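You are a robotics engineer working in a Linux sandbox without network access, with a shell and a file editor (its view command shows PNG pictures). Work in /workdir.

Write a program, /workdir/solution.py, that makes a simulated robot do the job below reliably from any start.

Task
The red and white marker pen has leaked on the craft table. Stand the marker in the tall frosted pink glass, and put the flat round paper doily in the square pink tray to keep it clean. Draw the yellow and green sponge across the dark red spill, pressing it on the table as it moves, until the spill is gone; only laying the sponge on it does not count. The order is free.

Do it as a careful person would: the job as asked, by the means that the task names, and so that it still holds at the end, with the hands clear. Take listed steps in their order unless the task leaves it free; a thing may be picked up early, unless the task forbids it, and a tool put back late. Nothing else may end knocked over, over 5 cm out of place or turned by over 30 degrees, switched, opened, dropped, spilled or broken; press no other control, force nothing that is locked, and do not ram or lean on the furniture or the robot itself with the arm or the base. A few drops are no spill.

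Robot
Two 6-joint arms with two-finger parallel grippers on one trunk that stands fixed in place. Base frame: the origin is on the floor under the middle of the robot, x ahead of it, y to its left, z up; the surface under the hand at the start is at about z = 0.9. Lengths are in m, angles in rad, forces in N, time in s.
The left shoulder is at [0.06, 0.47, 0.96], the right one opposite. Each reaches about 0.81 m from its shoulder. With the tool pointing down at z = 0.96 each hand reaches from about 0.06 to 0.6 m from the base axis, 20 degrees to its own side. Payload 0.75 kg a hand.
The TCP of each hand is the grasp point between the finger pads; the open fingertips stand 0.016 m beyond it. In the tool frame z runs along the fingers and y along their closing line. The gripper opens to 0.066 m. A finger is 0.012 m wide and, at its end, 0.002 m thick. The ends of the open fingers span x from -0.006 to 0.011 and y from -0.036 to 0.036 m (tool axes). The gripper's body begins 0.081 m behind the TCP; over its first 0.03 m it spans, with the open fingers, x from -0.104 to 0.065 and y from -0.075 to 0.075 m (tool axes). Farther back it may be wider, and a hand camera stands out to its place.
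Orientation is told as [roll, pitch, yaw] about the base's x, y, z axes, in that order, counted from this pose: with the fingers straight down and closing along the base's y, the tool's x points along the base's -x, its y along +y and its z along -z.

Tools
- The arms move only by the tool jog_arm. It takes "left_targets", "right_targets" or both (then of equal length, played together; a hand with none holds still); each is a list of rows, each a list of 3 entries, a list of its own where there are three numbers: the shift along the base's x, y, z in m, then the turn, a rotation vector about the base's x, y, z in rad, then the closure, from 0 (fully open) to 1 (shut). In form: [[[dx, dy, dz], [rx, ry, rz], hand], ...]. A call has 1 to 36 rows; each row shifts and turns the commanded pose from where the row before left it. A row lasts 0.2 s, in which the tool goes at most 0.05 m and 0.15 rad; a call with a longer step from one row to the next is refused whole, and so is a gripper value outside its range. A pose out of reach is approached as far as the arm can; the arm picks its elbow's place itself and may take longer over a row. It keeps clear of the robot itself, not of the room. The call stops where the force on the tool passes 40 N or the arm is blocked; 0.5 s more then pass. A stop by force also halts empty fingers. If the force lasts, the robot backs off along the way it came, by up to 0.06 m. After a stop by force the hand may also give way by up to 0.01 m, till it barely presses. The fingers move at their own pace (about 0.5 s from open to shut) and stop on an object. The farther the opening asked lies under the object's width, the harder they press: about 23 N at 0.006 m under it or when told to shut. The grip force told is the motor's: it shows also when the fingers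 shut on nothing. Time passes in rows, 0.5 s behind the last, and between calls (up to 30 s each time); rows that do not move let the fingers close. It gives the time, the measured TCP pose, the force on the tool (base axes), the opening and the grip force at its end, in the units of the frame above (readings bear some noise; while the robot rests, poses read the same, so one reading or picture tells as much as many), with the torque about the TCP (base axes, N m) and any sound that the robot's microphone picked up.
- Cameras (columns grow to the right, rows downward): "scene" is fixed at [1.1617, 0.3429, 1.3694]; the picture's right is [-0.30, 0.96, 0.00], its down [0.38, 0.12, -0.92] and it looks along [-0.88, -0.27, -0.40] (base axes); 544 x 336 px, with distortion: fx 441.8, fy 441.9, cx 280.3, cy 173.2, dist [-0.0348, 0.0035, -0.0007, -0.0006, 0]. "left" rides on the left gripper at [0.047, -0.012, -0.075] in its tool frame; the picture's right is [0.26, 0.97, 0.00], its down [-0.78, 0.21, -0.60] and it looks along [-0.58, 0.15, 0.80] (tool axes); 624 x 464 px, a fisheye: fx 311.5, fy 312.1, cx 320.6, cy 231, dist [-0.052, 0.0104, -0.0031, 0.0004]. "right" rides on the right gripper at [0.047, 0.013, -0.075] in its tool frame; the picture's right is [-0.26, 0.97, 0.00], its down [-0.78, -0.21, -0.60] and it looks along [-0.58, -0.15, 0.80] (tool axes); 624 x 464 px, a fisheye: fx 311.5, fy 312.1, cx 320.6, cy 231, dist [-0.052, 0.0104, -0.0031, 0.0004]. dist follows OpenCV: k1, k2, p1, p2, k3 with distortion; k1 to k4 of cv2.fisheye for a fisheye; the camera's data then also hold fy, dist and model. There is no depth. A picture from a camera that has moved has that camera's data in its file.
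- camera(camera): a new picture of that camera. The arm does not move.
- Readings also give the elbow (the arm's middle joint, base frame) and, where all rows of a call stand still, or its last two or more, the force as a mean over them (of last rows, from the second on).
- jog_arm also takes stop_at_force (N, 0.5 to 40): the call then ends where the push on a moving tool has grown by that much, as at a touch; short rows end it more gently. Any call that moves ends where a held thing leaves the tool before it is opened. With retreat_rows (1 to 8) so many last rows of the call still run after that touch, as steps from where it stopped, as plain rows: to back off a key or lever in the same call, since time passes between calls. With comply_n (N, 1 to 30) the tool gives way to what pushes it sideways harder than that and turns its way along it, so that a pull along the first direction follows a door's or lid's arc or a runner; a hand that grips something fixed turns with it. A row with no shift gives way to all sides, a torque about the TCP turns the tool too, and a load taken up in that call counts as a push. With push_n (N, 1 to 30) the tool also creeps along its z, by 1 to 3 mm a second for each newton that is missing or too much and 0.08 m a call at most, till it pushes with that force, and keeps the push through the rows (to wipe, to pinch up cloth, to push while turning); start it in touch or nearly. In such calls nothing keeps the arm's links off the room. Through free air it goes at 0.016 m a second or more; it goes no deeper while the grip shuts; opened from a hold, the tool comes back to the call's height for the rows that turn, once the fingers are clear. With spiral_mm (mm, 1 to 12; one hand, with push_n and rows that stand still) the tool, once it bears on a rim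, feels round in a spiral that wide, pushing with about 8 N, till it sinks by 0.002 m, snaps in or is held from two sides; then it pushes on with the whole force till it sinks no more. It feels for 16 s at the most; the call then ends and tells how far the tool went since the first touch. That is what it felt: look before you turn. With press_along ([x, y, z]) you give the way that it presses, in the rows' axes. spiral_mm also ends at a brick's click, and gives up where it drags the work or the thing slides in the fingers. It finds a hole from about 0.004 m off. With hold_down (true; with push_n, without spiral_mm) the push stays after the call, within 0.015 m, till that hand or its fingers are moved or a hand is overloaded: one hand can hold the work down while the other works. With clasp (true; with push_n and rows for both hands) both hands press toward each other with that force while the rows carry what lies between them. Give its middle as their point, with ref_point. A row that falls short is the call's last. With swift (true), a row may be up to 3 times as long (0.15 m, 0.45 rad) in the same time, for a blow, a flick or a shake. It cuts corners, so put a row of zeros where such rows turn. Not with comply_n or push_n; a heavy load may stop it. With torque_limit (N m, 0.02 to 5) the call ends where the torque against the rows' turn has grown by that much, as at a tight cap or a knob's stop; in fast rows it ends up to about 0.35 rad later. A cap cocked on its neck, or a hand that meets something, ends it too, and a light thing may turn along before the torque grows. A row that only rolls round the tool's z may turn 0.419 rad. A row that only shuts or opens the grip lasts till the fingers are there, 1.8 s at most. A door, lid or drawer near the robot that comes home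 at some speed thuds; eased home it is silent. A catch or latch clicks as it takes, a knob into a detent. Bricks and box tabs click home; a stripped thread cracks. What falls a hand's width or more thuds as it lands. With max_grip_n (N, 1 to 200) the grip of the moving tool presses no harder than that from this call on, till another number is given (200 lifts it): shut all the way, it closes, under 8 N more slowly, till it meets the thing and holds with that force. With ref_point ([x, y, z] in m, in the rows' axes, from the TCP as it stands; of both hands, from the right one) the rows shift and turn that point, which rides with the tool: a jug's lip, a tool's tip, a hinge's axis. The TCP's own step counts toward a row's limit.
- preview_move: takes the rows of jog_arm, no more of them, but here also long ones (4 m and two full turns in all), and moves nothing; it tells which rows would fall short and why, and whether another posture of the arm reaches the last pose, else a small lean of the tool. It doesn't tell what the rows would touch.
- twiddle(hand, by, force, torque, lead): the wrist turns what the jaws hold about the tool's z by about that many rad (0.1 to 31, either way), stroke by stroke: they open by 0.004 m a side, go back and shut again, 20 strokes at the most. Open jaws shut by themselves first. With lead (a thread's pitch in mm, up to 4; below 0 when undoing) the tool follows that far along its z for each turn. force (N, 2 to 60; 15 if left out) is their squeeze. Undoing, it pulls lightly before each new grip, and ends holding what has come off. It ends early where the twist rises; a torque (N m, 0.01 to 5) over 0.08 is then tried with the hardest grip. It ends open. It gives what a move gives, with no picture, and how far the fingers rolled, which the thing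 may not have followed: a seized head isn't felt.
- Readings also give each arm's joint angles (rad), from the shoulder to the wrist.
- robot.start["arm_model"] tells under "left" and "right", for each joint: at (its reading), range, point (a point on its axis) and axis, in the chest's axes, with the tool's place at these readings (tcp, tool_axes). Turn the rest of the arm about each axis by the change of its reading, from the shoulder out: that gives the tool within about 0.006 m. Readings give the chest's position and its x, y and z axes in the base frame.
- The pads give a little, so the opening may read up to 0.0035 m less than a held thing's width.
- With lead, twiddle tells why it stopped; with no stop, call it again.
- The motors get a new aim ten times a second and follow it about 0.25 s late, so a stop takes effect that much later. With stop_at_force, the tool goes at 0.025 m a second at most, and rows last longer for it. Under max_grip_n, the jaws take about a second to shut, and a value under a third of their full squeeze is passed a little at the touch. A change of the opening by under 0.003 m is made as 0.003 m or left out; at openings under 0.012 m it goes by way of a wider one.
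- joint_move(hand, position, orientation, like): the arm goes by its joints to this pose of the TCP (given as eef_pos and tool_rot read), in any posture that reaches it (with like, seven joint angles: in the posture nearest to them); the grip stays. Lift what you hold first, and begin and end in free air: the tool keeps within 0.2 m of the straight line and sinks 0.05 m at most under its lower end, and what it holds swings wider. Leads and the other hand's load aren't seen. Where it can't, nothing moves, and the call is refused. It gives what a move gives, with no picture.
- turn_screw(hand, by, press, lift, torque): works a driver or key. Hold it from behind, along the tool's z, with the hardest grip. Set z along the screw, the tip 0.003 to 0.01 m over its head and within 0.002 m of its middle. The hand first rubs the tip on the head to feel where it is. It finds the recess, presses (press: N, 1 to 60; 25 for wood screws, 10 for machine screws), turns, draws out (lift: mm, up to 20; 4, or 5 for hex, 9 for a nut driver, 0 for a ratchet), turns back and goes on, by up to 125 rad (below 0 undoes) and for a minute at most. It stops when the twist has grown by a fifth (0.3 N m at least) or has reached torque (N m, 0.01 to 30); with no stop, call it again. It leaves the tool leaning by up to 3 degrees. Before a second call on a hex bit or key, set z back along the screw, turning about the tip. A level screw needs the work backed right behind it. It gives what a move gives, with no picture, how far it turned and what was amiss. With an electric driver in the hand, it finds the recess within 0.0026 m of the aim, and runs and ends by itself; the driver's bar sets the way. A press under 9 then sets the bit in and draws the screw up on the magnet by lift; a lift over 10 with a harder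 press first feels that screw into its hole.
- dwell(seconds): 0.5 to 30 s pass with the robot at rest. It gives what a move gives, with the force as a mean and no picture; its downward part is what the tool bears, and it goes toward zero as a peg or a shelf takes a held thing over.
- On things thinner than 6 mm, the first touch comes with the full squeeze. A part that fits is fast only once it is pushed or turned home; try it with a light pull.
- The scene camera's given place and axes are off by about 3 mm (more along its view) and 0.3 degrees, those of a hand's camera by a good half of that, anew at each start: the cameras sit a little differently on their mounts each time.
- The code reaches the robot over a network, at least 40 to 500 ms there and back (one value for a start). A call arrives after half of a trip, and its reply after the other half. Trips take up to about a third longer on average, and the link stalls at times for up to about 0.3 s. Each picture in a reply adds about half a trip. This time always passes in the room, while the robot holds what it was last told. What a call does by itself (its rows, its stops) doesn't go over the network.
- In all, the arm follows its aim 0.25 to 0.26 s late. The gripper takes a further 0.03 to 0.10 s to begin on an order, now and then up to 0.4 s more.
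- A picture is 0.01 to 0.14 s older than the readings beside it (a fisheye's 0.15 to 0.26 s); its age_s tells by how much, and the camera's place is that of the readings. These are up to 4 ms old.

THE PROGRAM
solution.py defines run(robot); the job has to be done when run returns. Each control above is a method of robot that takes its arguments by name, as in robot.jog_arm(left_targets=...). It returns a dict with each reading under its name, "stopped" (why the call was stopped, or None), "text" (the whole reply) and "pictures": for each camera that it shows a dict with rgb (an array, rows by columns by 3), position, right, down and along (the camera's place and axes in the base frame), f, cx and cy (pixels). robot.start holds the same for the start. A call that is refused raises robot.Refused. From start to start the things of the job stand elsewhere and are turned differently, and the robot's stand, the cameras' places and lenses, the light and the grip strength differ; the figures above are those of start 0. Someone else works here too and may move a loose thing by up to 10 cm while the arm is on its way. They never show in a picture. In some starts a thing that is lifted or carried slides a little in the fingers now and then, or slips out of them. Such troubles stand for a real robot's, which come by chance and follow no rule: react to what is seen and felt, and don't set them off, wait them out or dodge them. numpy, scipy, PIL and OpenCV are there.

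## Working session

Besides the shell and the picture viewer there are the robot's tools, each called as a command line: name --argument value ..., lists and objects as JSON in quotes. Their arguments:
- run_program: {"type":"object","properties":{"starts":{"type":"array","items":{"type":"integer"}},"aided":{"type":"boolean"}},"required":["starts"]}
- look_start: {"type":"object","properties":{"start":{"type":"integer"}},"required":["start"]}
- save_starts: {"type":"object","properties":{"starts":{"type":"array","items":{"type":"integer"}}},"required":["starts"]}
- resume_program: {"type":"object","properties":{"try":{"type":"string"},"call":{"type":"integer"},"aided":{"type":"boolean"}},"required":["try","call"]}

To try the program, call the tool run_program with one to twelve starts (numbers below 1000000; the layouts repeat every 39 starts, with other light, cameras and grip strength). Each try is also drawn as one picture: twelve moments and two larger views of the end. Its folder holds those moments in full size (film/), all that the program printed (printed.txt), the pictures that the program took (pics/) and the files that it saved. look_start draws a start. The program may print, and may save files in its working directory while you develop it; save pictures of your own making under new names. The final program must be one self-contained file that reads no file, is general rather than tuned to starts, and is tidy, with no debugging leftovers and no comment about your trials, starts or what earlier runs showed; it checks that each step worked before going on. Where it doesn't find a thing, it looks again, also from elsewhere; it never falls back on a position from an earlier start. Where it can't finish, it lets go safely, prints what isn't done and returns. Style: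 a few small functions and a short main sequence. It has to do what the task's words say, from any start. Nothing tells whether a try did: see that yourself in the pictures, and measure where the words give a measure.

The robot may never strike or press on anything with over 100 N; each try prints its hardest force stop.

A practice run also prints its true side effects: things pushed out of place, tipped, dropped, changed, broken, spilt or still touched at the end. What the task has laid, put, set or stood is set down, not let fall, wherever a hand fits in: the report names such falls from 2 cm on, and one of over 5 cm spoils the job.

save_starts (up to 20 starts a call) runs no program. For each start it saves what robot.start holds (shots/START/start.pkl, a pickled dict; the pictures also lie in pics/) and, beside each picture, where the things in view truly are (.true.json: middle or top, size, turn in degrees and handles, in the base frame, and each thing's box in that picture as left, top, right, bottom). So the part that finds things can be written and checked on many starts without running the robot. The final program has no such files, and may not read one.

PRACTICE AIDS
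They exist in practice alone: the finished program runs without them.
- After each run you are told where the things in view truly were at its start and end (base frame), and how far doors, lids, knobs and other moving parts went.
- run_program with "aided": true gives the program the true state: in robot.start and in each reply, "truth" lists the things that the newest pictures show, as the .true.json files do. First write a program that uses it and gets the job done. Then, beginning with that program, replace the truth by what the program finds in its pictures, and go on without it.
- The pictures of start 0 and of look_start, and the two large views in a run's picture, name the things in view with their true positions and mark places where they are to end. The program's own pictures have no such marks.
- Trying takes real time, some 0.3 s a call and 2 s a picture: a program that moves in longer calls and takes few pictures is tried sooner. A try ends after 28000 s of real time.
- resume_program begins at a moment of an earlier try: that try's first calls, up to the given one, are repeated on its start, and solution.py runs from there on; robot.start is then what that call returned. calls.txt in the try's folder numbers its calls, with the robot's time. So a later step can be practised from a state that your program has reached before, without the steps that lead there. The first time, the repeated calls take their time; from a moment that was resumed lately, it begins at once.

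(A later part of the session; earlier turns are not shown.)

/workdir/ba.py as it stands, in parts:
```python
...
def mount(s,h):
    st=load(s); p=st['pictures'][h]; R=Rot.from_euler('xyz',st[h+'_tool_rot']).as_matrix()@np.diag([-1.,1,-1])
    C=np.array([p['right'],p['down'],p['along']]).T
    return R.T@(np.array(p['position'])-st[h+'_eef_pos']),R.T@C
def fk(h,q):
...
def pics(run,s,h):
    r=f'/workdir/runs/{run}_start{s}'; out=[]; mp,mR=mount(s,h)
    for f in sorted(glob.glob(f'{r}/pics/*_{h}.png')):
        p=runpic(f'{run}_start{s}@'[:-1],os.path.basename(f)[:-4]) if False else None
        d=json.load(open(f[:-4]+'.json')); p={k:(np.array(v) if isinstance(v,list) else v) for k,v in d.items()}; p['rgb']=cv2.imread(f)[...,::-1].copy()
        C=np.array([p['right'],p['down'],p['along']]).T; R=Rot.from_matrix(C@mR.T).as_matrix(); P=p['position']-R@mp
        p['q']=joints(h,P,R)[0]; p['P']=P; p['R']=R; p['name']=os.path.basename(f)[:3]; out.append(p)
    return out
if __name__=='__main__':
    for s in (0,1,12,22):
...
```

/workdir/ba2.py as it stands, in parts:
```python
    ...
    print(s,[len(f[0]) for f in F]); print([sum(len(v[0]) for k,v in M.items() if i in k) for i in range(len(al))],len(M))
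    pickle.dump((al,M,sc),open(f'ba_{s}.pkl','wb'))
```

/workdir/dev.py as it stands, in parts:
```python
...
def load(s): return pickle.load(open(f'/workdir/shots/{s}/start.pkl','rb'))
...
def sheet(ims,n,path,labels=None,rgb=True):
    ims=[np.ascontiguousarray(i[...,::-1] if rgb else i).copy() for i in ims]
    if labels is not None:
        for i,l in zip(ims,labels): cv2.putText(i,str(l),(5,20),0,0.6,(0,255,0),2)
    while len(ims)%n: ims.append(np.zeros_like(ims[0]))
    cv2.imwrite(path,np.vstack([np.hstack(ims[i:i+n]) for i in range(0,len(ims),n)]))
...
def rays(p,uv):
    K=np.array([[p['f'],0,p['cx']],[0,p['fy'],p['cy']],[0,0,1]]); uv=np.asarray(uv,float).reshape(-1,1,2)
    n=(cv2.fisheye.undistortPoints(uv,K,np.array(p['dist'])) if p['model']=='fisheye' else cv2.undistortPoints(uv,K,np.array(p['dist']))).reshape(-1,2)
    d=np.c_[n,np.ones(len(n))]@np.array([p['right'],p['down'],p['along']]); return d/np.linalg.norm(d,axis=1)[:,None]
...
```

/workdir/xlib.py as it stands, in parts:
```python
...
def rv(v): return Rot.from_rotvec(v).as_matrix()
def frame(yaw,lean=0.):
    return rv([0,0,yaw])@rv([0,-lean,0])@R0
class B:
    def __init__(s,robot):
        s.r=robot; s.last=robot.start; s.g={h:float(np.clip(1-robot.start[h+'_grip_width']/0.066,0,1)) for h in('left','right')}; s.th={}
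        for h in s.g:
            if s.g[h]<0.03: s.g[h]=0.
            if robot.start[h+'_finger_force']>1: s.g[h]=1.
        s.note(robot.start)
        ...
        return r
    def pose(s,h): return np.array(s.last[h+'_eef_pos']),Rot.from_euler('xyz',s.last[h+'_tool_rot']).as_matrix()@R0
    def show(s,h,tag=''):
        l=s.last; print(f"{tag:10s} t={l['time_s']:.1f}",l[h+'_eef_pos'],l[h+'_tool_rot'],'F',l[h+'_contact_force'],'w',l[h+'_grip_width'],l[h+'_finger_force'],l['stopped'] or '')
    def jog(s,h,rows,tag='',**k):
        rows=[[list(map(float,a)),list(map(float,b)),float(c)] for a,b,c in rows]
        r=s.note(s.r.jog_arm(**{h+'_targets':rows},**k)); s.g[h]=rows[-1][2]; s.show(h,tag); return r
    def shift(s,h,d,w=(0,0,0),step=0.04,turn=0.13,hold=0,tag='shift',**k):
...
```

```bash
cd /workdir; cat > ba3.py <<'EOF'
import sys,pickle
from ba import *
from scipy.sparse import lil_matrix
def prep(s):
    al,M,sc=pickle.load(open(f'ba_{s}.pkl','rb')); I=[];J=[];A=[];Bq=[]
    rng=np.random.default_rng(0)
    for p in al: p['C']=np.array([p['right'],p['down'],p['along']]).T; p['C']=Rot.from_matrix(p['C']).as_matrix()
    for (i,j),(a,b) in M.items():
        k=rng.permutation(len(a))[:14]; I+=[i]*len(k); J+=[j]*len(k); A.append(rays(al[i],a[k])@al[i]['C']); Bq.append(rays(al[j],b[k])@al[j]['C'])
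    return al,np.array(I),np.array(J),np.vstack(A),np.vstack(Bq)
def resid(T,C,I,J,A,Bq):
    da=np.einsum('nij,nj->ni',C[I],A); db=np.einsum('nij,nj->ni',C[J],Bq)
    pa=T[I]+da*((0.9-T[I,2])/da[:,2])[:,None]; pb=T[J]+db*((0.9-T[J,2])/db[:,2])[:,None]
    sa=((0.9-T[I,2])/da[:,2])/np.abs(da[:,2])**.5; sb=((0.9-T[J,2])/db[:,2])/np.abs(db[:,2])**.5
    return ((pa-pb)[:,:2]/np.hypot(sa,sb)[:,None]*311).ravel()
def soft(r,c=1.): return np.sign(r)*c*np.sqrt(np.log1p((r/c)**2))
def free(al,I,J,A,Bq):
    n=len(al); T0=np.array([p['position'] for p in al]); C0=np.array([p['C'] for p in al])
    def poses(x): x=x.reshape(n,6); return T0+x[:,:3],Rot.from_rotvec(x[:,3:]).as_matrix()@C0
    S=lil_matrix((2*len(I)+6*n,6*n))
    for k in range(len(I)):
        S[2*k:2*k+2,6*I[k]:6*I[k]+6]=1; S[2*k:2*k+2,6*J[k]:6*J[k]+6]=1
    S[2*len(I):].setdiag(1)
    for k in range(6*n): S[2*len(I)+k,k]=1
    x=np.zeros(6*n)
    from scipy.optimize._numdiff import approx_derivative,group_columns
    S=S.tocsr(); G=group_columns(S); pr=np.tile([100,100,100,10,10,10.],n)
    for c in (30,10,4,2,1,1,1,1):
        f=lambda x:np.r_[resid(*poses(x),I,J,A,Bq),x*pr]
        r=f(x); Jm=approx_derivative(f,x,'2-point',abs_step=1e-6,sparsity=(S,G)).toarray(); w=np.ones(len(r)); e=np.repeat(np.hypot(r[:2*len(I):2],r[1:2*len(I):2]),2); w[:2*len(I)]=1/(1+(e/c)**2)
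        x=x-np.linalg.solve(Jm.T@(Jm*w[:,None]),Jm.T@(w*r))
    print('median px',np.median(e)); return poses(x)
if __name__=='__main__':
  for s in (0,1,12,22):
    al,I,J,A,Bq=prep(s); T,C=free(al,I,J,A,Bq); pickle.dump((T,C),open(f'baT_{s}.pkl','wb'))
    if s==0:
      for p,t,c in zip(al,T,C): print(p['h'][0],p['name'],p['q'].round(2),((t-p['position'])*1000).round(1),np.degrees(Rot.from_matrix(c@p['C'].T).as_rotvec()).round(1))
EOF
time python3 ba3.py
```

```text
median px 0.39988977435661077
r 000 [ 0.68  0.03  1.41 -0.    1.71  0.68] [ 3.6 -2.6 -1.6] [-5.7  0.9 -1.1]
r 005 [ 0.33 -0.08  1.47 -0.18  1.81 -1.36] [-2.2 -1.5  5.4] [-4.8  1.9 -1.8]
r 008 [ 0.77  0.3   0.99 -0.36  1.74  1.14] [ 3.7 -1.4 -1.9] [-4.7  0.4 -2.9]
r 010 [ 0.43 -0.01  1.28 -0.19  1.72  0.83] [ 0.2 -0.5 -3.6] [-4.7  1.6 -2.3]
r 013 [ 0.83  0.25  0.84 -0.25  1.94  1.13] [ 2.9 -1.3 -3. ] [-4.7  0.5 -3.1]
r 016 [ 0.88  0.38  1.    0.34  1.61 -1.06] [ 2.8 -7.2 -1.5] [-5.7 -0.2  0.1]
r 018 [ 0.62 -0.23  1.41  0.3   1.87 -1.14] [-0.7 -9.2 -1. ] [-5.2  0.8 -0.8]
r 021 [ 0.53 -0.25  1.65  0.06  1.95  0.36] [ 2.8 -1.8  1.1] [-5.7  1.5 -0.9]
r 024 [ 0.9   0.1   1.29 -0.27  1.81 -1.49] [ 0.4 -5.4  4.5] [-4.9 -0.7 -2.2]
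r 026 [ 1.03  0.23  1.26 -0.06  1.74 -0.51] [ 2.5 -3.7  3.5] [-5.7 -1.2 -1.2]
r 029 [ 0.65  0.08  1.05  0.19  1.91 -0.89] [-0.9 -4.8  1.5] [-5.5  0.9 -1.4]
r 031 [0.95 0.06 1.27 0.   1.87 1.16] [ 5.9 -3.8 -3.8] [-5.6 -0.4 -1.3]
r 034 [ 0.21 -0.13  1.37  0.01  1.95 -0.62] [-1.3  0.4  4.7] [-4.6  2.9 -1.7]
r 037 [ 1.14 -0.31  1.84 -0.87  0.73 -2.15] [ 7.7 -2.6 -3. ] [-3.  -1.6 -2.7]
r 041 [0.38 0.28 1.14 1.17 1.41 1.81] [  0.3   9.5 -12.9] [-5.2  1.2  3.2]
r 044 [ 0.49 -0.38  1.93  0.98  0.76  2.05] [ -2.3  10.1 -11.5] [-4.2  1.   3.5]
r 046 [-0.07 -0.26  1.8   1.21  1.77  1.54] [-1.5  6.8 -9.3] [-4.2  2.6  3.7]
r 050 [ 0.89 -0.    1.55 -1.12  1.14 -1.84] [ 1.6 -1.6  3.2] [-2.7 -1.9 -3.3]
r 054 [-0.12 -0.28  1.81  1.22  1.64  1.64] [ -3.4   7.4 -12.7] [-3.7  2.4  3.7]
l 000 [-0.   -0.07  1.55 -0.    1.67 -0.  ] [-4.1 -0.3  0.4] [-0.1 -0.4 -0.1]
l 058 [-0.28 -0.2   1.6  -0.38  1.74  1.53] [0.5 0.7 0.8] [-0.1 -0.1 -0.5]
l 061 [-0.5  -0.2   1.52 -0.35  1.73  1.24] [0.1 0.6 2.2] [ 0.  -0.1 -0.5]
l 063 [-0.81  0.18  1.17 -0.14  2.   -0.66] [-2.7  0.1  3.7] [ 0.1 -0.1 -0.4]
l 066 [-0.29 -0.08  1.24  0.1   1.96 -0.97] [ 3.1  4.7 10.2] [-1.   1.1  0.1]
l 068 [-0.25  0.26  1.06  0.13  1.92  1.18] [-1.2  0.   2.5] [ 0.  -0.2 -0.2]
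l 071 [-0.93  0.04  1.35  0.16  1.96  0.72] [-1.1  0.4  2. ] [-0.2 -0.1 -0.3]
l 073 [-1.1   0.15  1.38 -0.01  1.31  0.12] [-1.8  2.   1.9] [-0.3 -0.1 -0.5]
l 075 [-0.16 -0.18  1.56 -0.35  1.78  1.47] [0.3 0.9 2. ] [ 0.  -0.1 -0.4]
l 078 [-0.69  0.16  1.22  0.2   1.71 -1.04] [-4.2 -0.3  2.6] [-0.1 -0.2 -0.3]
l 081 [-0.17 -0.36  1.59 -0.18  1.96 -1.36] [ -0.8  -4.5 -17.7] [ 1.5 -2.5 -3.8]
l 083 [-0.76  0.04  1.3   0.08  1.46 -0.28] [-3.5  1.7  2. ] [-0.1 -0.2 -0.4]
l 086 [-0.39 -0.06  1.49 -0.01  1.71  0.37] [-2.  -3.9 14.6] [ 1.5  0.2 -0.3]
l 088 [-1.37  0.2   1.67  1.19  1.23 -0.18] [-3.5  1.   2.9] [-0.2 -0.1 -0.4]
l 090 [-1.33  0.37  1.43  0.87  1.01  0.2 ] [-3.2  0.7  3.7] [-0.2 -0.  -0.5]
l 093 [-1.18  0.5   1.23  1.09  0.8   0.22] [-3.1  0.1  3.5] [-0.1 -0.1 -0.5]
l 095 [-1.68  0.38  1.56  1.16  1.25 -0.23] [-2.6  2.6  3.6] [-0.4  0.1 -0.6]
l 097 [-1.25  0.24  1.71  1.3   1.08 -0.23] [-3.3  0.6  1.7] [-0.3 -0.3 -0.3]
l 100 [-1.94 -0.9   2.17  1.16  1.72  0.25] [11.3  6.   4.7] [-0.6  1.6 -1. ]
median px 0.3327777688117966
median px 0.35758175422689054
median px 0.3893668643561502
real	0m5.661s
user	0m9.278s
sys	0m0.164s
```

```bash
cd /workdir; cat > ba4.py <<'EOF'
from ba3 import *
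for s in (0,1,12,22):
    al,I,J,A,Bq=prep(s)
    def poses(x):
        T=[];C=[]
        for p in al:
            k=12*(p['h']=='right'); P,R=fk(p['h'],p['q']+x[k:k+6]); mp=p['R'].T@(p['position']-p['P']); mR=p['R'].T@p['C']
            T.append(P+R@(mp+x[k+6:k+9])); C.append(R@rv(x[k+9:k+12])@mR)
        return np.array(T),np.array(C)
    pr=np.tile([30,30,30,15,15,15,500,500,500,300,300,300.],2)
    x=np.zeros(24)
    for c in (30,10,3,1):
        x=least_squares(lambda x:np.r_[soft(resid(*poses(x),I,J,A,Bq),c)*0.2,x*pr],x,x_scale=0.01,max_nfev=15).x
    r=resid(*poses(x),I,J,A,Bq); e=np.hypot(r[::2],r[1::2]); print(s,'median',np.median(e))
    for k,h in ((0,'left'),(12,'right')): print(h,np.degrees(x[k:k+6]).round(2),(x[k+6:k+9]*1000).round(1),np.degrees(x[k+9:k+12]).round(2))
    print([round(float(np.median(e[(I==i)|(J==i)])),1) for i in range(len(al))])
    T,C=poses(x); Tf,Cf=pickle.load(open(f'baT_{s}.pkl','rb'))
    if s in(1,):
      for p,t,c,tf,cf in zip(al,T,C,Tf,Cf): print(p['h'][0],p['name'],p['q'].round(2),((tf-t)*1000).round(1),np.degrees(Rot.from_matrix(cf@c.T).as_rotvec()).round(1))
EOF
time python3 ba4.py
```

```text
0 median 0.5966632442121518
left [-0.87 -0.15 -0.03  0.09  0.    0.09] [ 0.9  1.  -1. ] [ 0.03 -0.   -0.01]
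right [ 0.31  0.66 -0.22 -3.48  3.89  1.17] [ 0.2  1.  -0.4] [ 0.09 -0.03 -0.  ]
[0.5, 1.0, 0.8, 0.9, 0.7, 0.6, 1.0, 0.8, 0.9, 0.6, 0.6, 0.6, 0.9, 0.6, 0.7, 0.8, 0.8, 0.6, 1.0, 1.0, 0.4, 0.4, 0.6, 1.6, 0.4, 0.4, 0.5, 0.4, 0.5, 17.8, 0.5, 0.5, 0.4, 0.5, 0.5, 0.4, 0.5, 0.5]
1 median 0.44938247530940645
left [ 1.29 -0.31  0.1  -3.64 -0.6   0.68] [-0.4 -0.  -1.2] [-0.08 -0.01  0.  ]
right [-0.19 -0.07  0.38 -0.04 -1.16  1.05] [1.2 0.4 0.5] [-0.12  0.01  0.  ]
[0.4, 0.4, 0.6, 0.6, 0.5, 0.4, 0.4, 0.4, 0.6, 0.4, 0.5, 0.4, 0.7, 0.4, 0.4, 0.4, 0.4, 0.5, 0.4, 0.5, 0.5, 0.4, 0.4, 5.5, 0.4, 0.5, 0.5, 0.4, 0.4, 13.2, 0.4, 0.4, 0.4, 0.5, 0.8, 0.7, 0.4, 1.5]
r 000 [ 0.86  0.03  1.42 -0.    1.71  0.86] [-1.3 -2.6  0.8] [0.1 0.1 0.2]
r 005 [ 0.33 -0.08  1.47 -0.18  1.81 -1.37] [-1.  -1.5 -0.1] [ 0.  -0.1  0.2]
r 007 [ 0.77  0.29  1.01 -0.35  1.73  1.15] [-1.9 -2.3  0.6] [0.1 0.1 0.2]
r 010 [ 0.43 -0.01  1.28 -0.19  1.71  0.83] [-2.8 -1.9 -0.8] [ 0.1 -0.3  0.2]
r 012 [ 0.84  0.25  0.84 -0.25  1.95  1.13] [-1.7 -2.7  0.7] [0.2 0.  0.2]
r 015 [ 0.88  0.37  1.01  0.34  1.61 -1.07] [-1.5 -2.   2. ] [-0.   0.1  0.2]
r 017 [ 0.61 -0.24  1.42  0.3   1.86 -1.14] [-1.8 -2.5  1.8] [-0.   0.   0.2]
r 020 [ 0.52 -0.24  1.65  0.06  1.95  0.35] [-0.6 -1.6  0.4] [0.  0.1 0.1]
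r 022 [ 0.9   0.1   1.27 -0.28  1.81 -1.5 ] [-1.6 -2.6  0.5] [0.1 0.  0.2]
r 025 [ 1.03  0.23  1.27 -0.07  1.73 -0.51] [-1.5 -2.4  1.6] [0.  0.2 0.2]
r 027 [ 0.66  0.08  1.05  0.2   1.91 -0.89] [-1.5 -2.6  1.2] [0.1 0.1 0.2]
r 030 [0.95 0.05 1.28 0.   1.87 1.16] [-1.2 -2.8  1.4] [0.1 0.2 0.2]
r 032 [ 0.2  -0.14  1.39  0.    1.94 -0.62] [-1.7 -1.8 -1.2] [ 0.1 -0.2  0.1]
r 035 [ 1.14 -0.3   1.82 -0.85  0.74 -2.18] [-0.4 -2.7  0.8] [0.1 0.2 0.2]
r 039 [0.37 0.29 1.12 1.18 1.43 1.81] [-2.2 -1.8  0.9] [ 0.1 -0.1  0.1]
r 042 [ 0.49 -0.38  1.93  0.99  0.76  2.04] [-1.3 -2.5  0.1] [ 0.2 -0.   0.2]
r 044 [-0.07 -0.25  1.79  1.21  1.77  1.54] [-2.6 -1.4 -0.8] [ 0.  -0.2  0.1]
r 048 [ 0.89  0.    1.55 -1.13  1.14 -1.83] [-1.2 -2.6 -0.2] [ 0.2 -0.   0.2]
r 052 [-0.11 -0.27  1.8   1.22  1.66  1.63] [-1.7 -1.7 -1.4] [ 0.1 -0.2  0.1]
l 000 [-1.07  0.47  0.78 -0.    1.9  -1.07] [-2.5  0.7  0.6] [-0.2  0.1 -0. ]
l 056 [-0.28 -0.19  1.59 -0.38  1.74  1.54] [-1.8  1.4 -1.3] [-0.3  0.  -0. ]
l 059 [-0.48 -0.19  1.52 -0.36  1.73  1.25] [-1.2  1.  -0. ] [-0.2  0.1 -0.1]
l 061 [-0.82  0.18  1.17 -0.14  2.02 -0.67] [-2.4 -0.1 -1.2] [-0.1 -0.1  0. ]
l 064 [-0.29 -0.07  1.22  0.09  1.97 -0.96] [-15.6   3.4 -16.2] [-2.4 -1.4  1.9]
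l 066 [-0.25  0.26  1.06  0.13  1.92  1.19] [-2.4  1.5 -1. ] [-0.2 -0.   0.1]
l 069 [-0.93  0.04  1.34  0.16  1.96  0.72] [-0.6  1.8 -0.3] [-0.3  0.2 -0.1]
l 071 [-1.09  0.15  1.38 -0.02  1.31  0.13] [-3.   0.8  0.2] [-0.3 -0.1 -0.1]
l 073 [-0.15 -0.18  1.57 -0.35  1.78  1.49] [-1.8  1.3 -0.7] [-0.3  0.  -0. ]
l 076 [-0.69  0.16  1.22  0.2   1.71 -1.04] [-0.5  0.5  1.2] [-0.1  0.3 -0. ]
l 078 [-0.17 -0.36  1.59 -0.18  1.96 -1.36] [ 21.5  -4.8 -38.6] [-0.2 -1.6 -1.6]
l 081 [-0.76  0.04  1.3   0.09  1.47 -0.29] [-0.4  1.   0.5] [-0.2  0.3 -0.2]
l 083 [-0.39 -0.06  1.5  -0.01  1.7   0.37] [-0.2  1.3  5. ] [ 0.3  0.4 -0.2]
l 085 [-1.36  0.19  1.68  1.18  1.23 -0.17] [-2.4  1.2  0.4] [-0.3  0.  -0.2]
l 088 [-1.33  0.37  1.43  0.88  1.01  0.21] [-2.9  0.8  0.1] [-0.2 -0.  -0.2]
l 090 [-1.17  0.5   1.24  1.09  0.8   0.21] [-2.5  0.2  0. ] [-0.1  0.  -0.2]
l 092 [-1.67  0.36  1.57  1.16  1.25 -0.22] [-4.8 -0.7  2.1] [0.1 0.  0.1]
l 094 [-1.25  0.22  1.73  1.3   1.08 -0.24] [-2.   1.5 -0.1] [-0.3 -0.  -0.3]
l 097 [-1.91 -0.91  2.18  1.15  1.71  0.26] [-2.3  0.1  2.1] [ 0.2 -0.3 -0.2]
12 median 0.4586063656904571
left [-0.31 -0.06  0.17 -0.04 -2.04  3.22] [ 1.8  1.5 -1.7] [-0.05 -0.14 -0.01]
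right [-0.82  0.09 -0.05  1.33 -0.19 -1.06] [-0.  -0.2 -0.6] [-0.1  -0.14 -0.  ]
[0.9, 0.8, 0.4, 0.5, 0.3, 0.4, 0.4, 0.4, 0.6, 0.5, 0.4, 0.4, 0.5, 0.4, 0.5, 0.4, 0.4, 0.4, 0.8, 0.5, 0.4, 0.4, 0.4, 1.1, 0.4, 0.4, 0.4, 0.4, 0.4, 1.1, 0.4, 0.4, 0.4, 0.6, 0.6, 23.0, 0.4, 1.1]
22 median 0.4950529751227785
left [-0.16  0.02 -0.26  0.44 -0.07  1.58] [-1.1  1.2 -0.7] [ 0.08  0.06 -0.  ]
right [-0.83 -0.14 -0.13  1.57  1.   -0.56] [ 0.1 -0.6 -2.1] [ 0.12 -0.15  0.  ]
[1.9, 1.0, 0.6, 0.7, 0.5, 0.6, 0.4, 0.5, 0.6, 0.6, 0.4, 0.5, 0.4, 0.5, 0.4, 0.5, 0.5, 0.5, 0.5, 0.5, 0.5, 0.4, 0.4, 1.4, 0.4, 0.4, 0.4, 0.5, 0.5, 2.8, 0.5, 0.5, 0.4, 0.4, 0.5, 0.6, 0.4, 0.9]
real	0m10.151s
user	0m19.074s
sys	0m0.128s
```

```bash
cd /workdir; cat > t.py <<'EOF'
from ba import *
ims=[]
for s in (0,22):
  for h in ('right','left'):
    ps=pics('011',s,h); m=np.percentile(np.array([p['rgb'] for p in ps]),80,axis=0).astype(np.uint8); p=ps[0]
    print(h,p['f'],p['cx'],p['cy'],m.shape)
    m=np.ascontiguousarray(m)
    for a in np.arange(-1,1.01,0.2):
        cv2.line(m,(int(p['cx']+a*p['f']),0),(int(p['cx']+a*p['f']),464),(0,0,255) if abs(a)>0.01 else (255,0,0),1)
        cv2.line(m,(0,int(p['cy']+a*p['f'])),(624,int(p['cy']+a*p['f'])),(0,0,255) if abs(a)>0.01 else (255,0,0),1)
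    ims.append(m)
sheet(ims,2,'pics/v.png')
for s in range(40):
    st=load(s); print(s,[(round(st['pictures'][c]['f']),round(st['pictures'][c]['cx']),round(st['pictures'][c]['cy']),st['pictures'][c]['rgb'].shape[:2]) for c in('left','right')],np.round(st['left_eef_pos'],2),np.round(st['right_eef_pos'],2)) if s%4==0 else 0
EOF
python3 t.py; ls runs/010_start0/film
```

```text
right 311.5 320.6 231.0 (464, 624, 3)
left 311.5 320.6 231.0 (464, 624, 3)
right 311.5 320.6 231.0 (464, 624, 3)
left 311.5 320.6 231.0 (464, 624, 3)
0 [(312, 321, 231, (464, 624)), (312, 321, 231, (464, 624))] [0.4  0.47 1.09] [ 0.34 -0.24  1.1 ]
4 [(312, 321, 231, (464, 624)), (312, 321, 231, (464, 624))] [0.4  0.47 1.09] [ 0.35 -0.23  1.1 ]
8 [(312, 321, 231, (464, 624)), (312, 321, 231, (464, 624))] [0.29 0.05 1.09] [ 0.3  -0.19  1.1 ]
12 [(312, 321, 231, (464, 624)), (312, 321, 231, (464, 624))] [0.28 0.06 1.09] [ 0.26 -0.12  1.1 ]
16 [(312, 321, 231, (464, 624)), (312, 321, 231, (464, 624))] [0.4  0.47 1.09] [ 0.35 -0.3   1.1 ]
20 [(312, 321, 231, (464, 624)), (312, 321, 231, (464, 624))] [0.3  0.47 1.15] [ 0.33 -0.4   1.16]
24 [(312, 321, 231, (464, 624)), (312, 321, 231, (464, 624))] [0.4  0.47 1.09] [ 0.4  -0.32  1.1 ]
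28 [(312, 321, 231, (464, 624)), (312, 321, 231, (464, 624))] [0.33 0.26 1.1 ] [ 0.29 -0.05  1.09]
32 [(312, 321, 231, (464, 624)), (312, 321, 231, (464, 624))] [0.29 0.04 1.09] [ 0.3  -0.19  1.1 ]
36 [(312, 321, 231, (464, 624)), (312, 321, 231, (464, 624))] [0.31 0.28 1.13] [ 0.29 -0.05  1.09]
00_0s.png
01_12s.png
02_22s.png
03_28s.png
04_36s.png
05_42s.png
06_52s.png
07_62s.png
08_69s.png
09_73s.png
10_81s.png
11_85s.png
```

View /workdir/pics/v.png

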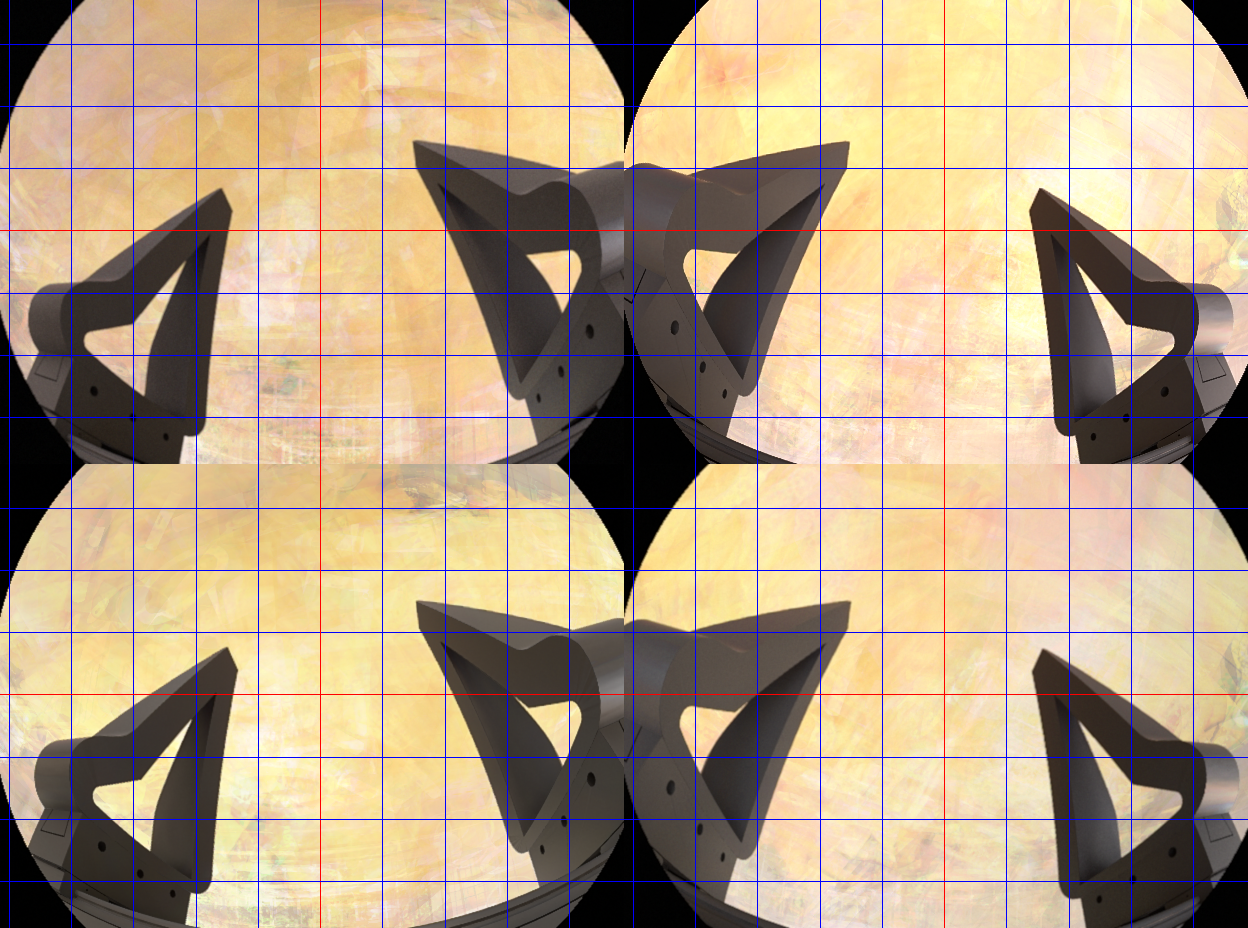

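View /workdir/runs/010_start0/film.png

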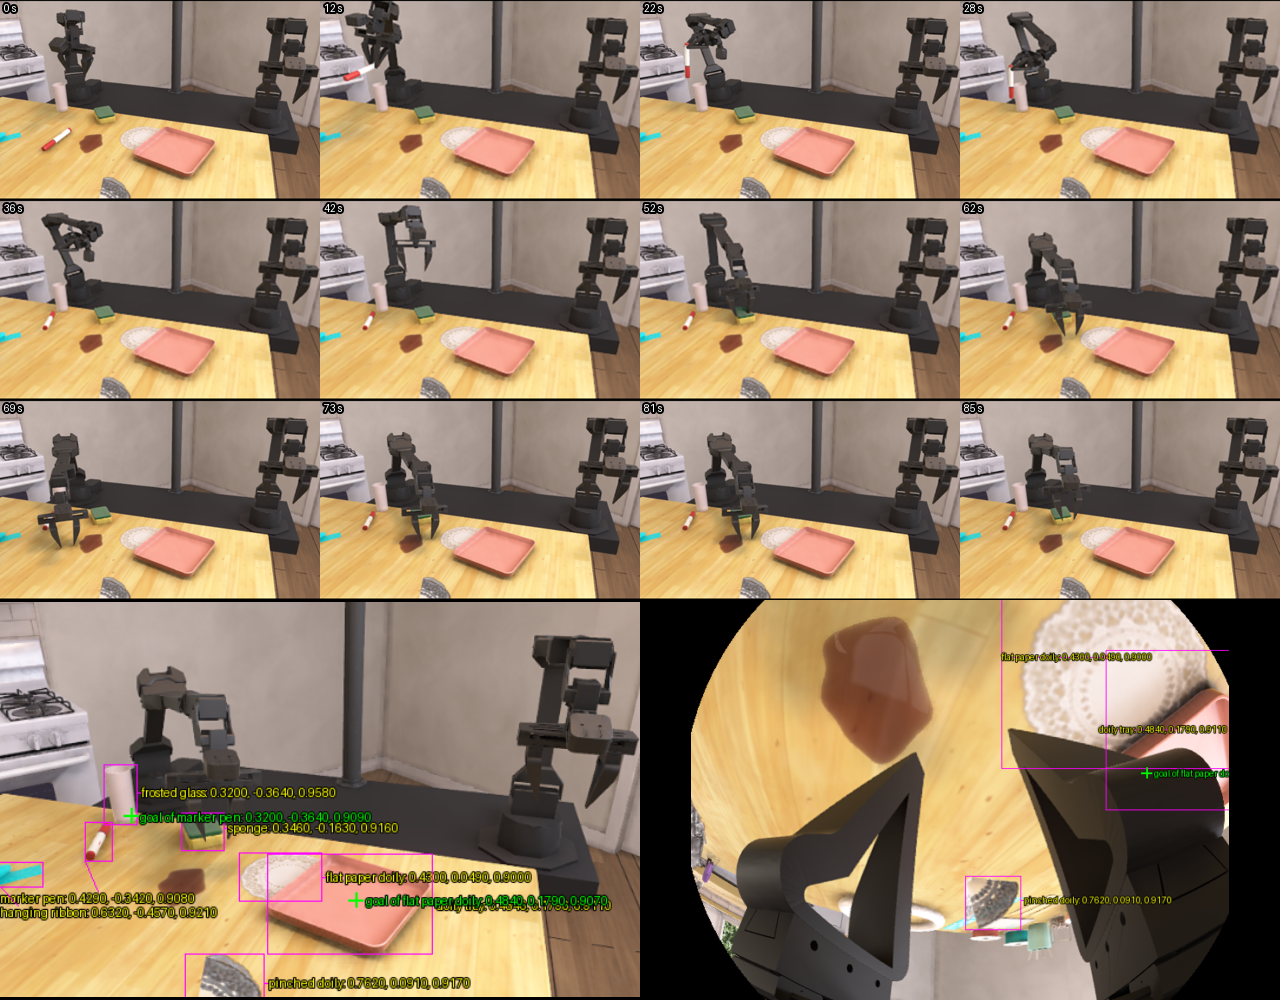

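```bash
cd /workdir; mkdir -p src; cat > src/a_core.py <<'EOF'
"""Stand the marker in the glass, wipe up the spill, and lay the doily in the tray."""
import itertools

import cv2
import numpy as np
from scipy import ndimage
from scipy.optimize import least_squares, minimize
from scipy.spatial.transform import Rotation

TABLE = 0.9
UP = np.array([0.0, 0.0, 1.0])
SIDES = {"left": 1, "right": -1}
UPPER_ARM, FOREARM, HAND, ELBOW_BEND = 0.3058, 0.3, 0.2, 0.196
FULL_OPENING, FINGERTIP = 0.066, 0.016


class Failed(Exception):
    """A step did not work; the text says why."""


# ---------------------------------------------------------------- geometry

def turn(x, y, z):
    return Rotation.from_rotvec([x, y, z]).as_matrix()


def toward(angle):
    return np.array([np.cos(angle), np.sin(angle), 0.0])


def bearing(vector):
    return np.arctan2(vector[1], vector[0])


def at_height(point, z):
    return np.array([point[0], point[1], z])


def attitude(heading, lean=0.0, roll=0.0):
    """Tool axes: fingers down, leaning their tips to the heading, rolled about themselves."""
    return turn(0, 0, heading) @ turn(0, np.pi - lean, 0) @ turn(0, 0, roll)


def shoulder(side):
    return np.array([0.06, 0.47 * SIDES[side], 0.96])


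def forward(side, q):
    """Position and axes of the tool at these joint angles."""
    upper = Rotation.from_euler("ZY", [q[0], q[1] + ELBOW_BEND]).as_matrix()
    fore = Rotation.from_euler("ZY", [q[0], q[1] + q[2]]).as_matrix()
    axes = fore @ Rotation.from_euler("ZYZ", q[3:]).as_matrix()
    return shoulder(side) + UPPER_ARM * upper[:, 2] + FOREARM * fore[:, 2] + HAND * axes[:, 2], axes


def inverse(side, position, axes):
    """Joint angles that bring the tool to this pose."""
    wrist = position - HAND * axes[:, 2] - shoulder(side)
    cosine = (wrist @ wrist - UPPER_ARM ** 2 - FOREARM ** 2) / (2 * UPPER_ARM * FOREARM)
    elbow = np.arccos(np.clip(cosine, -1, 1))
    lift = (np.arctan2(np.hypot(*wrist[:2]), wrist[2])
            - np.arctan2(FOREARM * np.sin(elbow), UPPER_ARM + FOREARM * np.cos(elbow)))
    fore = Rotation.from_euler("ZY", [bearing(wrist), lift + elbow]).as_matrix()
    hand = Rotation.from_matrix(fore.T @ axes).as_euler("ZYZ")
    return np.r_[bearing(wrist), lift - ELBOW_BEND, elbow + ELBOW_BEND, hand]


def ease(side, position, axes):
    """How far this pose keeps from the arm's limits, in rad; below zero it is out of reach."""
    q = inverse(side, position, axes)
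    return min(1.2 - q[1], q[1] + 1.2, q[2] - 0.55, 2.8 - q[2], 2.8 - abs(q[3]),
               q[4] - 0.25, 2.1 - q[4], 2.9 - abs(q[5]))


# ---------------------------------------------------------------- arms and cameras

class Arm:
    """One arm, moved in true coordinates once its errors are known."""

    def __init__(self, robot, side):
        self.robot, self.side, self.reading = robot, side, robot.start
        self.closure = 0.0
        self.errors = np.zeros(12)  # six joint zeros, then the camera's shift and turn on its mount

    def joints(self):
        axes = Rotation.from_euler("xyz", self.reading[self.side + "_tool_rot"]).as_matrix() @ attitude(0)
        return inverse(self.side, np.array(self.reading[self.side + "_eef_pos"]), axes)

    def pose(self):
        return forward(self.side, self.joints() + self.errors[:6])

    def width(self):
        return self.reading[self.side + "_grip_width"]

    def play(self, rows, **options):
        for first in range(0, len(rows), 36):
            targets = [[list(map(float, shift)), list(map(float, spin)), self.closure]
                       for shift, spin in rows[first:first + 36]]
            self.reading = self.robot.jog_arm(**{self.side + "_targets": targets}, **options)
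            if self.reading["stopped"]:
                raise Failed(f"the {self.side} arm stopped: {self.reading['stopped']}")

    def move(self, position, axes=None, step=0.04):
        """Go straight to a pose, turning the hand the way that its joints allow."""
        axes = self.pose()[1] if axes is None else axes
        first, last = self.joints(), inverse(self.side, np.array(position), axes) - self.errors[:6]
        shift = forward(self.side, last)[0] - forward(self.side, first)[0]
        for count in itertools.count(int(np.linalg.norm(shift) / step) + 1):
            way = Rotation.from_matrix([forward(self.side, q)[1] for q in np.linspace(first, last, count + 1)])
            spins = way[1:] * way[:-1].inv()
            if spins.magnitude().max() < 0.13:
                break
        self.play([(shift / count, spin) for spin in spins.as_rotvec()])

    def settle(self, position, axes=None, within=0.002, step=0.02):
        """Move, then correct what the soft joints have left over."""
        axes = self.pose()[1] if axes is None else axes
        for _ in range(5):
            self.move(position, axes, step)
            if np.linalg.norm(self.pose()[0] - position) < within:
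                break

    def shift(self, by, step=0.02):
        self.move(self.pose()[0] + by, step=step)

    def rest(self, rows=2, **options):
        self.play([(np.zeros(3), np.zeros(3))] * rows, **options)

    def open(self, width=FULL_OPENING, **options):
        self.closure = float(np.clip(1 - width / FULL_OPENING, 0, 1))
        self.rest(4, **options)

    def look(self):
        self.rest()
        return View(self, self.robot.camera(camera=self.side)["pictures"][self.side])


class View:
    """A picture of a hand's camera, placed by the arm's present calibration."""

    def __init__(self, arm, picture):
        self.arm, self.rgb, self.joints = arm, np.ascontiguousarray(picture["rgb"]), arm.joints()
        self.focal, self.middle = np.array([picture["f"], picture["fy"]]), np.array([picture["cx"], picture["cy"]])
        self.distortion = np.array(picture["dist"], float)
        position, axes = forward(arm.side, self.joints)
        told = np.array([picture["right"], picture["down"], picture["along"]]).T
        self.mount = axes.T @ (picture["position"] - position), Rotation.from_matrix(axes.T @ told).as_matrix()
        self.free = self.unhidden(position, axes, arm.width())

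    def pose(self, errors=None):
        errors = self.arm.errors if errors is None else errors
        position, axes = forward(self.arm.side, self.joints + errors[:6])
        return position + axes @ (self.mount[0] + errors[6:9]), axes @ turn(*errors[9:]) @ self.mount[1]

    def pixels(self, points, errors=None):
        place, axes = self.pose(errors)
        local = (np.asarray(points) - place) @ axes
        radius = np.hypot(local[..., 0], local[..., 1]) + 1e-9
        angle = np.minimum(np.arctan2(radius, local[..., 2]), 1.5)
        bent = angle * np.polyval([*self.distortion[::-1], 1], angle ** 2)
        return local[..., :2] * (bent / radius)[..., None] * self.focal + self.middle

    def unhidden(self, position, axes, width):
        """The part of the picture that lies within the lens and is not covered by a finger."""
        free = np.zeros(self.rgb.shape[:2], np.uint8)
        cv2.circle(free, tuple(self.middle.astype(int).tolist()), int(self.focal[0]), 1, -1)
        for sign in (-1, 1):
            corners = np.array([(x, sign * (width / 2 + y), z)
                                for z, xs, ys in ((0.019, (-0.008, 0.013), (-0.002, 0.005)),
                                                  (-0.04, (-0.012, 0.022), (-0.003, 0.034)),
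                                                  (-0.08, (-0.012, 0.022), (-0.003, 0.06)))
                                for x in xs for y in ys])
            for a, b, c in itertools.combinations(corners, 3):
                rim = np.concatenate([np.linspace(p, q, 6) for p, q in ((a, b), (b, c), (c, a))])
                cv2.fillPoly(free, [self.pixels(position + rim @ axes.T, np.zeros(12)).astype(np.int32)], 0)
        return free

    def sample(self, image, points):
        """The image's values where these points (rows by columns by 3) show in it."""
        where = self.pixels(points).astype(np.float32)
        return cv2.remap(image, where[..., 0], where[..., 1], cv2.INTER_LINEAR)


def grid(low, high, pitch, z=TABLE):
    x, y = np.meshgrid(np.arange(low[0], high[0], pitch), np.arange(low[1], high[1], pitch), indexing="ij")
    return np.dstack([x, y, np.full_like(x, z)])


# ---------------------------------------------------------------- calibration

def landmarks(view):
    """Marks on the table top: their places, descriptors and rays in the camera's axes."""
    points = grid((0.2, -0.75), (0.85, 0.75), 0.0013)
    place, axes = view.pose()
    grey = cv2.cvtColor(view.sample(view.rgb, points), cv2.COLOR_RGB2GRAY)
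    near = np.sum((points - place) ** 2, axis=2) < place[2] - TABLE
    usable = cv2.erode((view.sample(view.free, points) & (grey > 70) & near).astype(np.uint8), np.ones((15, 15)))
    sift = cv2.SIFT_create(contrastThreshold=0.008, edgeThreshold=12)
    upright = {mark.pt: cv2.KeyPoint(*mark.pt, mark.size, 0, mark.response, mark.octave)
               for mark in sift.detect(grey, usable) if mark.size < 25}
    marks, descriptors = sift.compute(grey, list(upright.values()))
    spots = points[0, 0] + 0.0013 * np.array([(mark.pt[1], mark.pt[0], 0) for mark in marks]).reshape(-1, 3)
    return spots[:, :2], descriptors, (spots - place) @ axes


def shared_rays(one, other):
    """Pairs of rays to marks that both pictures show."""
    if min(len(one[0]), len(other[0])) < 10:
        return np.zeros((0, 2, 3))
    allowed = np.linalg.norm(one[0][:, None] - other[0], axis=2) < 0.1
    matches = cv2.BFMatcher().knnMatch(one[1], other[1], 2, allowed.astype(np.uint8))
    pairs = np.array([(m[0].queryIdx, m[0].trainIdx) for m in matches
                      if len(m) == 2 and m[0].distance < min(0.8 * m[1].distance, 330)])
    if len(pairs) >= 10:
        fits = cv2.findHomography(one[0][pairs[:, 0]], other[0][pairs[:, 1]], cv2.RANSAC, 0.002)[1]
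        pairs = pairs[fits[:, 0] > 0] if fits is not None else []
    if len(pairs) < 10:
        return np.zeros((0, 2, 3))
    pairs = pairs[::len(pairs) // 40 + 1]
    return np.stack([one[2][pairs[:, 0]], other[2][pairs[:, 1]]], axis=1)


def calibrate(arms, views):
    """Fit the arms' errors so that all pictures agree on the table; returns the misfit in pixels."""
    marks = [landmarks(view) for view in views]
    shared = {(i, j): shared_rays(marks[i], marks[j]) for i, j in itertools.combinations(range(len(views)), 2)}
    rays = np.concatenate(list(shared.values()))
    owners = np.repeat(list(shared), [len(pairs) for pairs in shared.values()], axis=0)
    spread = np.tile([0.014, 0.006, 0.006, 0.04, 0.04, 0.04, *[0.0012] * 3, *[0.003] * 3], len(arms))
    if len(rays) < 100:
        return np.inf

    def misfit(errors):
        poses = [view.pose(errors.reshape(-1, 12)[arms.index(view.arm)]) for view in views]
        places, axes = (np.array(part)[owners] for part in zip(*poses))
        sight = np.einsum("nkij,nkj->nki", axes, rays)
        sight *= ((TABLE - places[..., 2]) / sight[..., 2])[..., None]
        blur = np.linalg.norm(sight, axis=2) ** 1.5 / np.sqrt(places[..., 2] - TABLE) / views[0].focal[0]
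        return (np.diff(places + sight, axis=1)[:, 0, :2] / np.hypot(*blur.T)[:, None]).ravel()

    errors, weights = np.zeros(len(spread)), 1.0
    for tolerance in (20, 5, 2, 1, 1):
        weights = 0.3 / np.hypot(1, misfit(errors) / tolerance)
        errors = least_squares(lambda e: np.r_[weights * misfit(e), e / spread], errors, x_scale=spread).x
    for arm, own in zip(arms, errors.reshape(-1, 12)):
        arm.errors = own
    return np.median(np.abs(misfit(errors)))


def park(arm):
    arm.move(at_height(arm.pose()[0], max(arm.pose()[0][2], 1.1)))
    arm.move((0.28, 0.45 * SIDES[arm.side], 1.2), attitude(0))


def survey(arm, lower=0.0):
    """Pictures of this arm's half of the table, from postures that show up its errors."""
    sign, views = SIDES[arm.side], []
    for x, y, z, heading, lean in ((0.25, 0.40, 1.20, 0.0, 0.0), (0.43, 0.42, 1.17, 0.0, 0.2),
                                   (0.40, 0.33, 1.15, -1.7, -0.3), (0.40, 0.17, 1.13, -0.3, 0.25),
                                   (0.27, 0.10, 1.14, 0.0, 0.0), (0.38, 0.02, 1.11, -1.2, 0.35),
                                   (0.36, 0.17, 1.17, 1.2, -0.5), (0.33, 0.28, 1.19, 1.5, -1.1)):
        arm.move((x, sign * y, z - lower), attitude(sign * heading, lean))
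        views.append(arm.look())
    park(arm)
    return views
EOF
cat > t.py <<'EOF'
import sys; sys.path.insert(0,'src')
from a_core import *
import xlib
print(np.abs(attitude(0.3,0.4)-xlib.frame(0.3,0.4)).max())
for x, y, z, heading, lean in ((0.25, 0.40, 1.20, 0.0, 0.0), (0.43, 0.42, 1.17, 0.0, 0.2),
                                   (0.40, 0.33, 1.15, -1.7, -0.3), (0.40, 0.17, 1.13, -0.3, 0.25),
                                   (0.27, 0.10, 1.14, 0.0, 0.0), (0.38, 0.02, 1.11, -1.2, 0.35),
                                   (0.36, 0.17, 1.17, 1.2, -0.5), (0.33, 0.28, 1.19, 1.5, -1.1),(0.28,0.45,1.2,0,0)):
    print(inverse('left',np.array([x,y,z]),attitude(heading,lean)).round(2),round(ease('left',np.array([x,y,z]),attitude(heading,lean)),2))
from dev import *
ims=[]
class R: pass
for h in('right','left'):
    r=R(); r.start=load(0); a=Arm(r,h); v=View(a,r.start['pictures'][h]); im=v.rgb.copy(); im[v.free==0]=im[v.free==0]//2+np.array([0,0,120],np.uint8); ims.append(im)
sheet(ims,2,'pics/v.png')
EOF
python3 t.py
```

```text
5.551115123125783e-17
[-0.35 -0.4   1.48  0.    2.06 -0.35] 0.04
[-0.15 -0.02  1.24  0.03  1.73 -0.14] 0.37
[-0.54  0.14  1.11  0.3   1.99  1.27] 0.11
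[-0.77  0.21  1.08  0.11  1.63 -0.45] 0.47
[-1.05  0.31  0.88  0.    1.95 -1.05] 0.15
[-0.92  0.55  0.63 -0.1   1.62  0.26] 0.08
[-0.56  0.18  1.04 -0.5   1.78 -1.9 ] 0.32
[-0.04 -0.25  1.77 -1.1   1.62 -1.6 ] 0.48
[-0.09 -0.35  1.44  0.    2.05 -0.09] 0.05
```

View /workdir/pics/v.png

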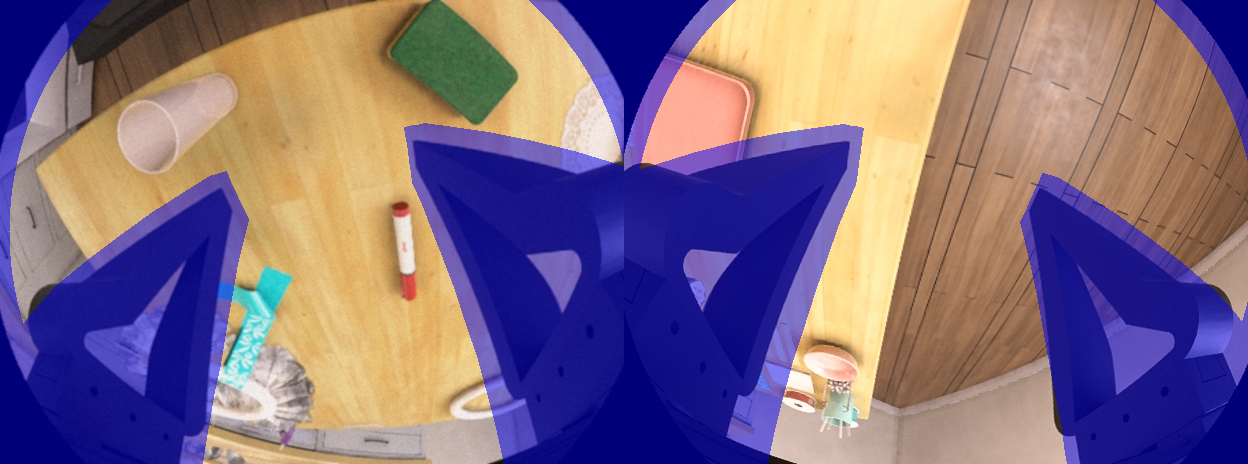

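```bash
cd /workdir; cat > src/z_log.py <<'EOF'


# ---- development logging (not part of the final program)
import pickle as _pk, time as _tm
np.set_printoptions(precision=4, suppress=True, linewidth=200)
LOG = []; TRUTH = {}
class Spy:
    def __init__(s, robot):
        s.r = robot; s.start = robot.start; s.Refused = robot.Refused; s.n = 0; s.arms = []; s.note(robot.start); s.calls = open('moves.txt', 'w')
    def note(s, r):
        for t in r.get('truth', []) or []: TRUTH[t['name']] = t
    def __getattr__(s, name):
        def call(**k):
            r = getattr(s.r, name)(**k); s.n += 1; s.note(r)
            if name == 'camera':
                pic = {a: b for a, b in r['pictures'][k['camera']].items() if a != 'rgb'}
                arm = [a for a in s.arms if a.side == k['camera']]
                LOG.append(dict(n=s.n, cam=k['camera'], pic=pic, truth=dict(TRUTH), reading={a: b for a, b in arm[0].reading.items() if a != 'pictures'} if arm else None,
                                errors=[a.errors.copy() for a in s.arms]))
                _pk.dump(LOG, open('log.pkl', 'wb'))
                print(s.n, 'camera', k['camera'], file=s.calls, flush=True)
            elif name == 'jog_arm':
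                h = 'left' if 'left_targets' in k else 'right'
                a = [a for a in s.arms if a.side == h][0]; old = a.reading; a.reading = r; p, R = a.pose(); a.reading = old
                print(s.n, h[0], f"t={r['time_s']:.1f}", len(k[h + '_targets']), p, R[:, 2].round(2), 'F', r[h + '_contact_force'], 'w', r[h + '_grip_width'], r[h + '_finger_force'],
                      r['stopped'] or '', r.get('sound', ''), file=s.calls, flush=True)
            return r
        return call
_init = Arm.__init__
def _spy_init(self, robot, side):
    _init(self, robot, side)
    if isinstance(robot, Spy): robot.arms.append(self)
Arm.__init__ = _spy_init
if 'run' in globals():
    _run = run
    def run(robot): _run(Spy(robot))
EOF
cat > src/x_survey.py <<'EOF'


def run(robot):
    arms = [Arm(robot, s) for s in SIDES]
    for arm in arms: park(arm)
    views = [v for arm in arms for v in survey(arm)]
    t = _tm.time(); m = calibrate(arms, views)
    print('misfit', round(m, 2), round(_tm.time() - t), [np.degrees(a.errors[:6]).round(1) for a in arms])
    robot.camera(camera='scene')
EOF
cat src/a_core.py src/x_survey.py src/z_log.py > solution.py
```

```text
(no output)
```

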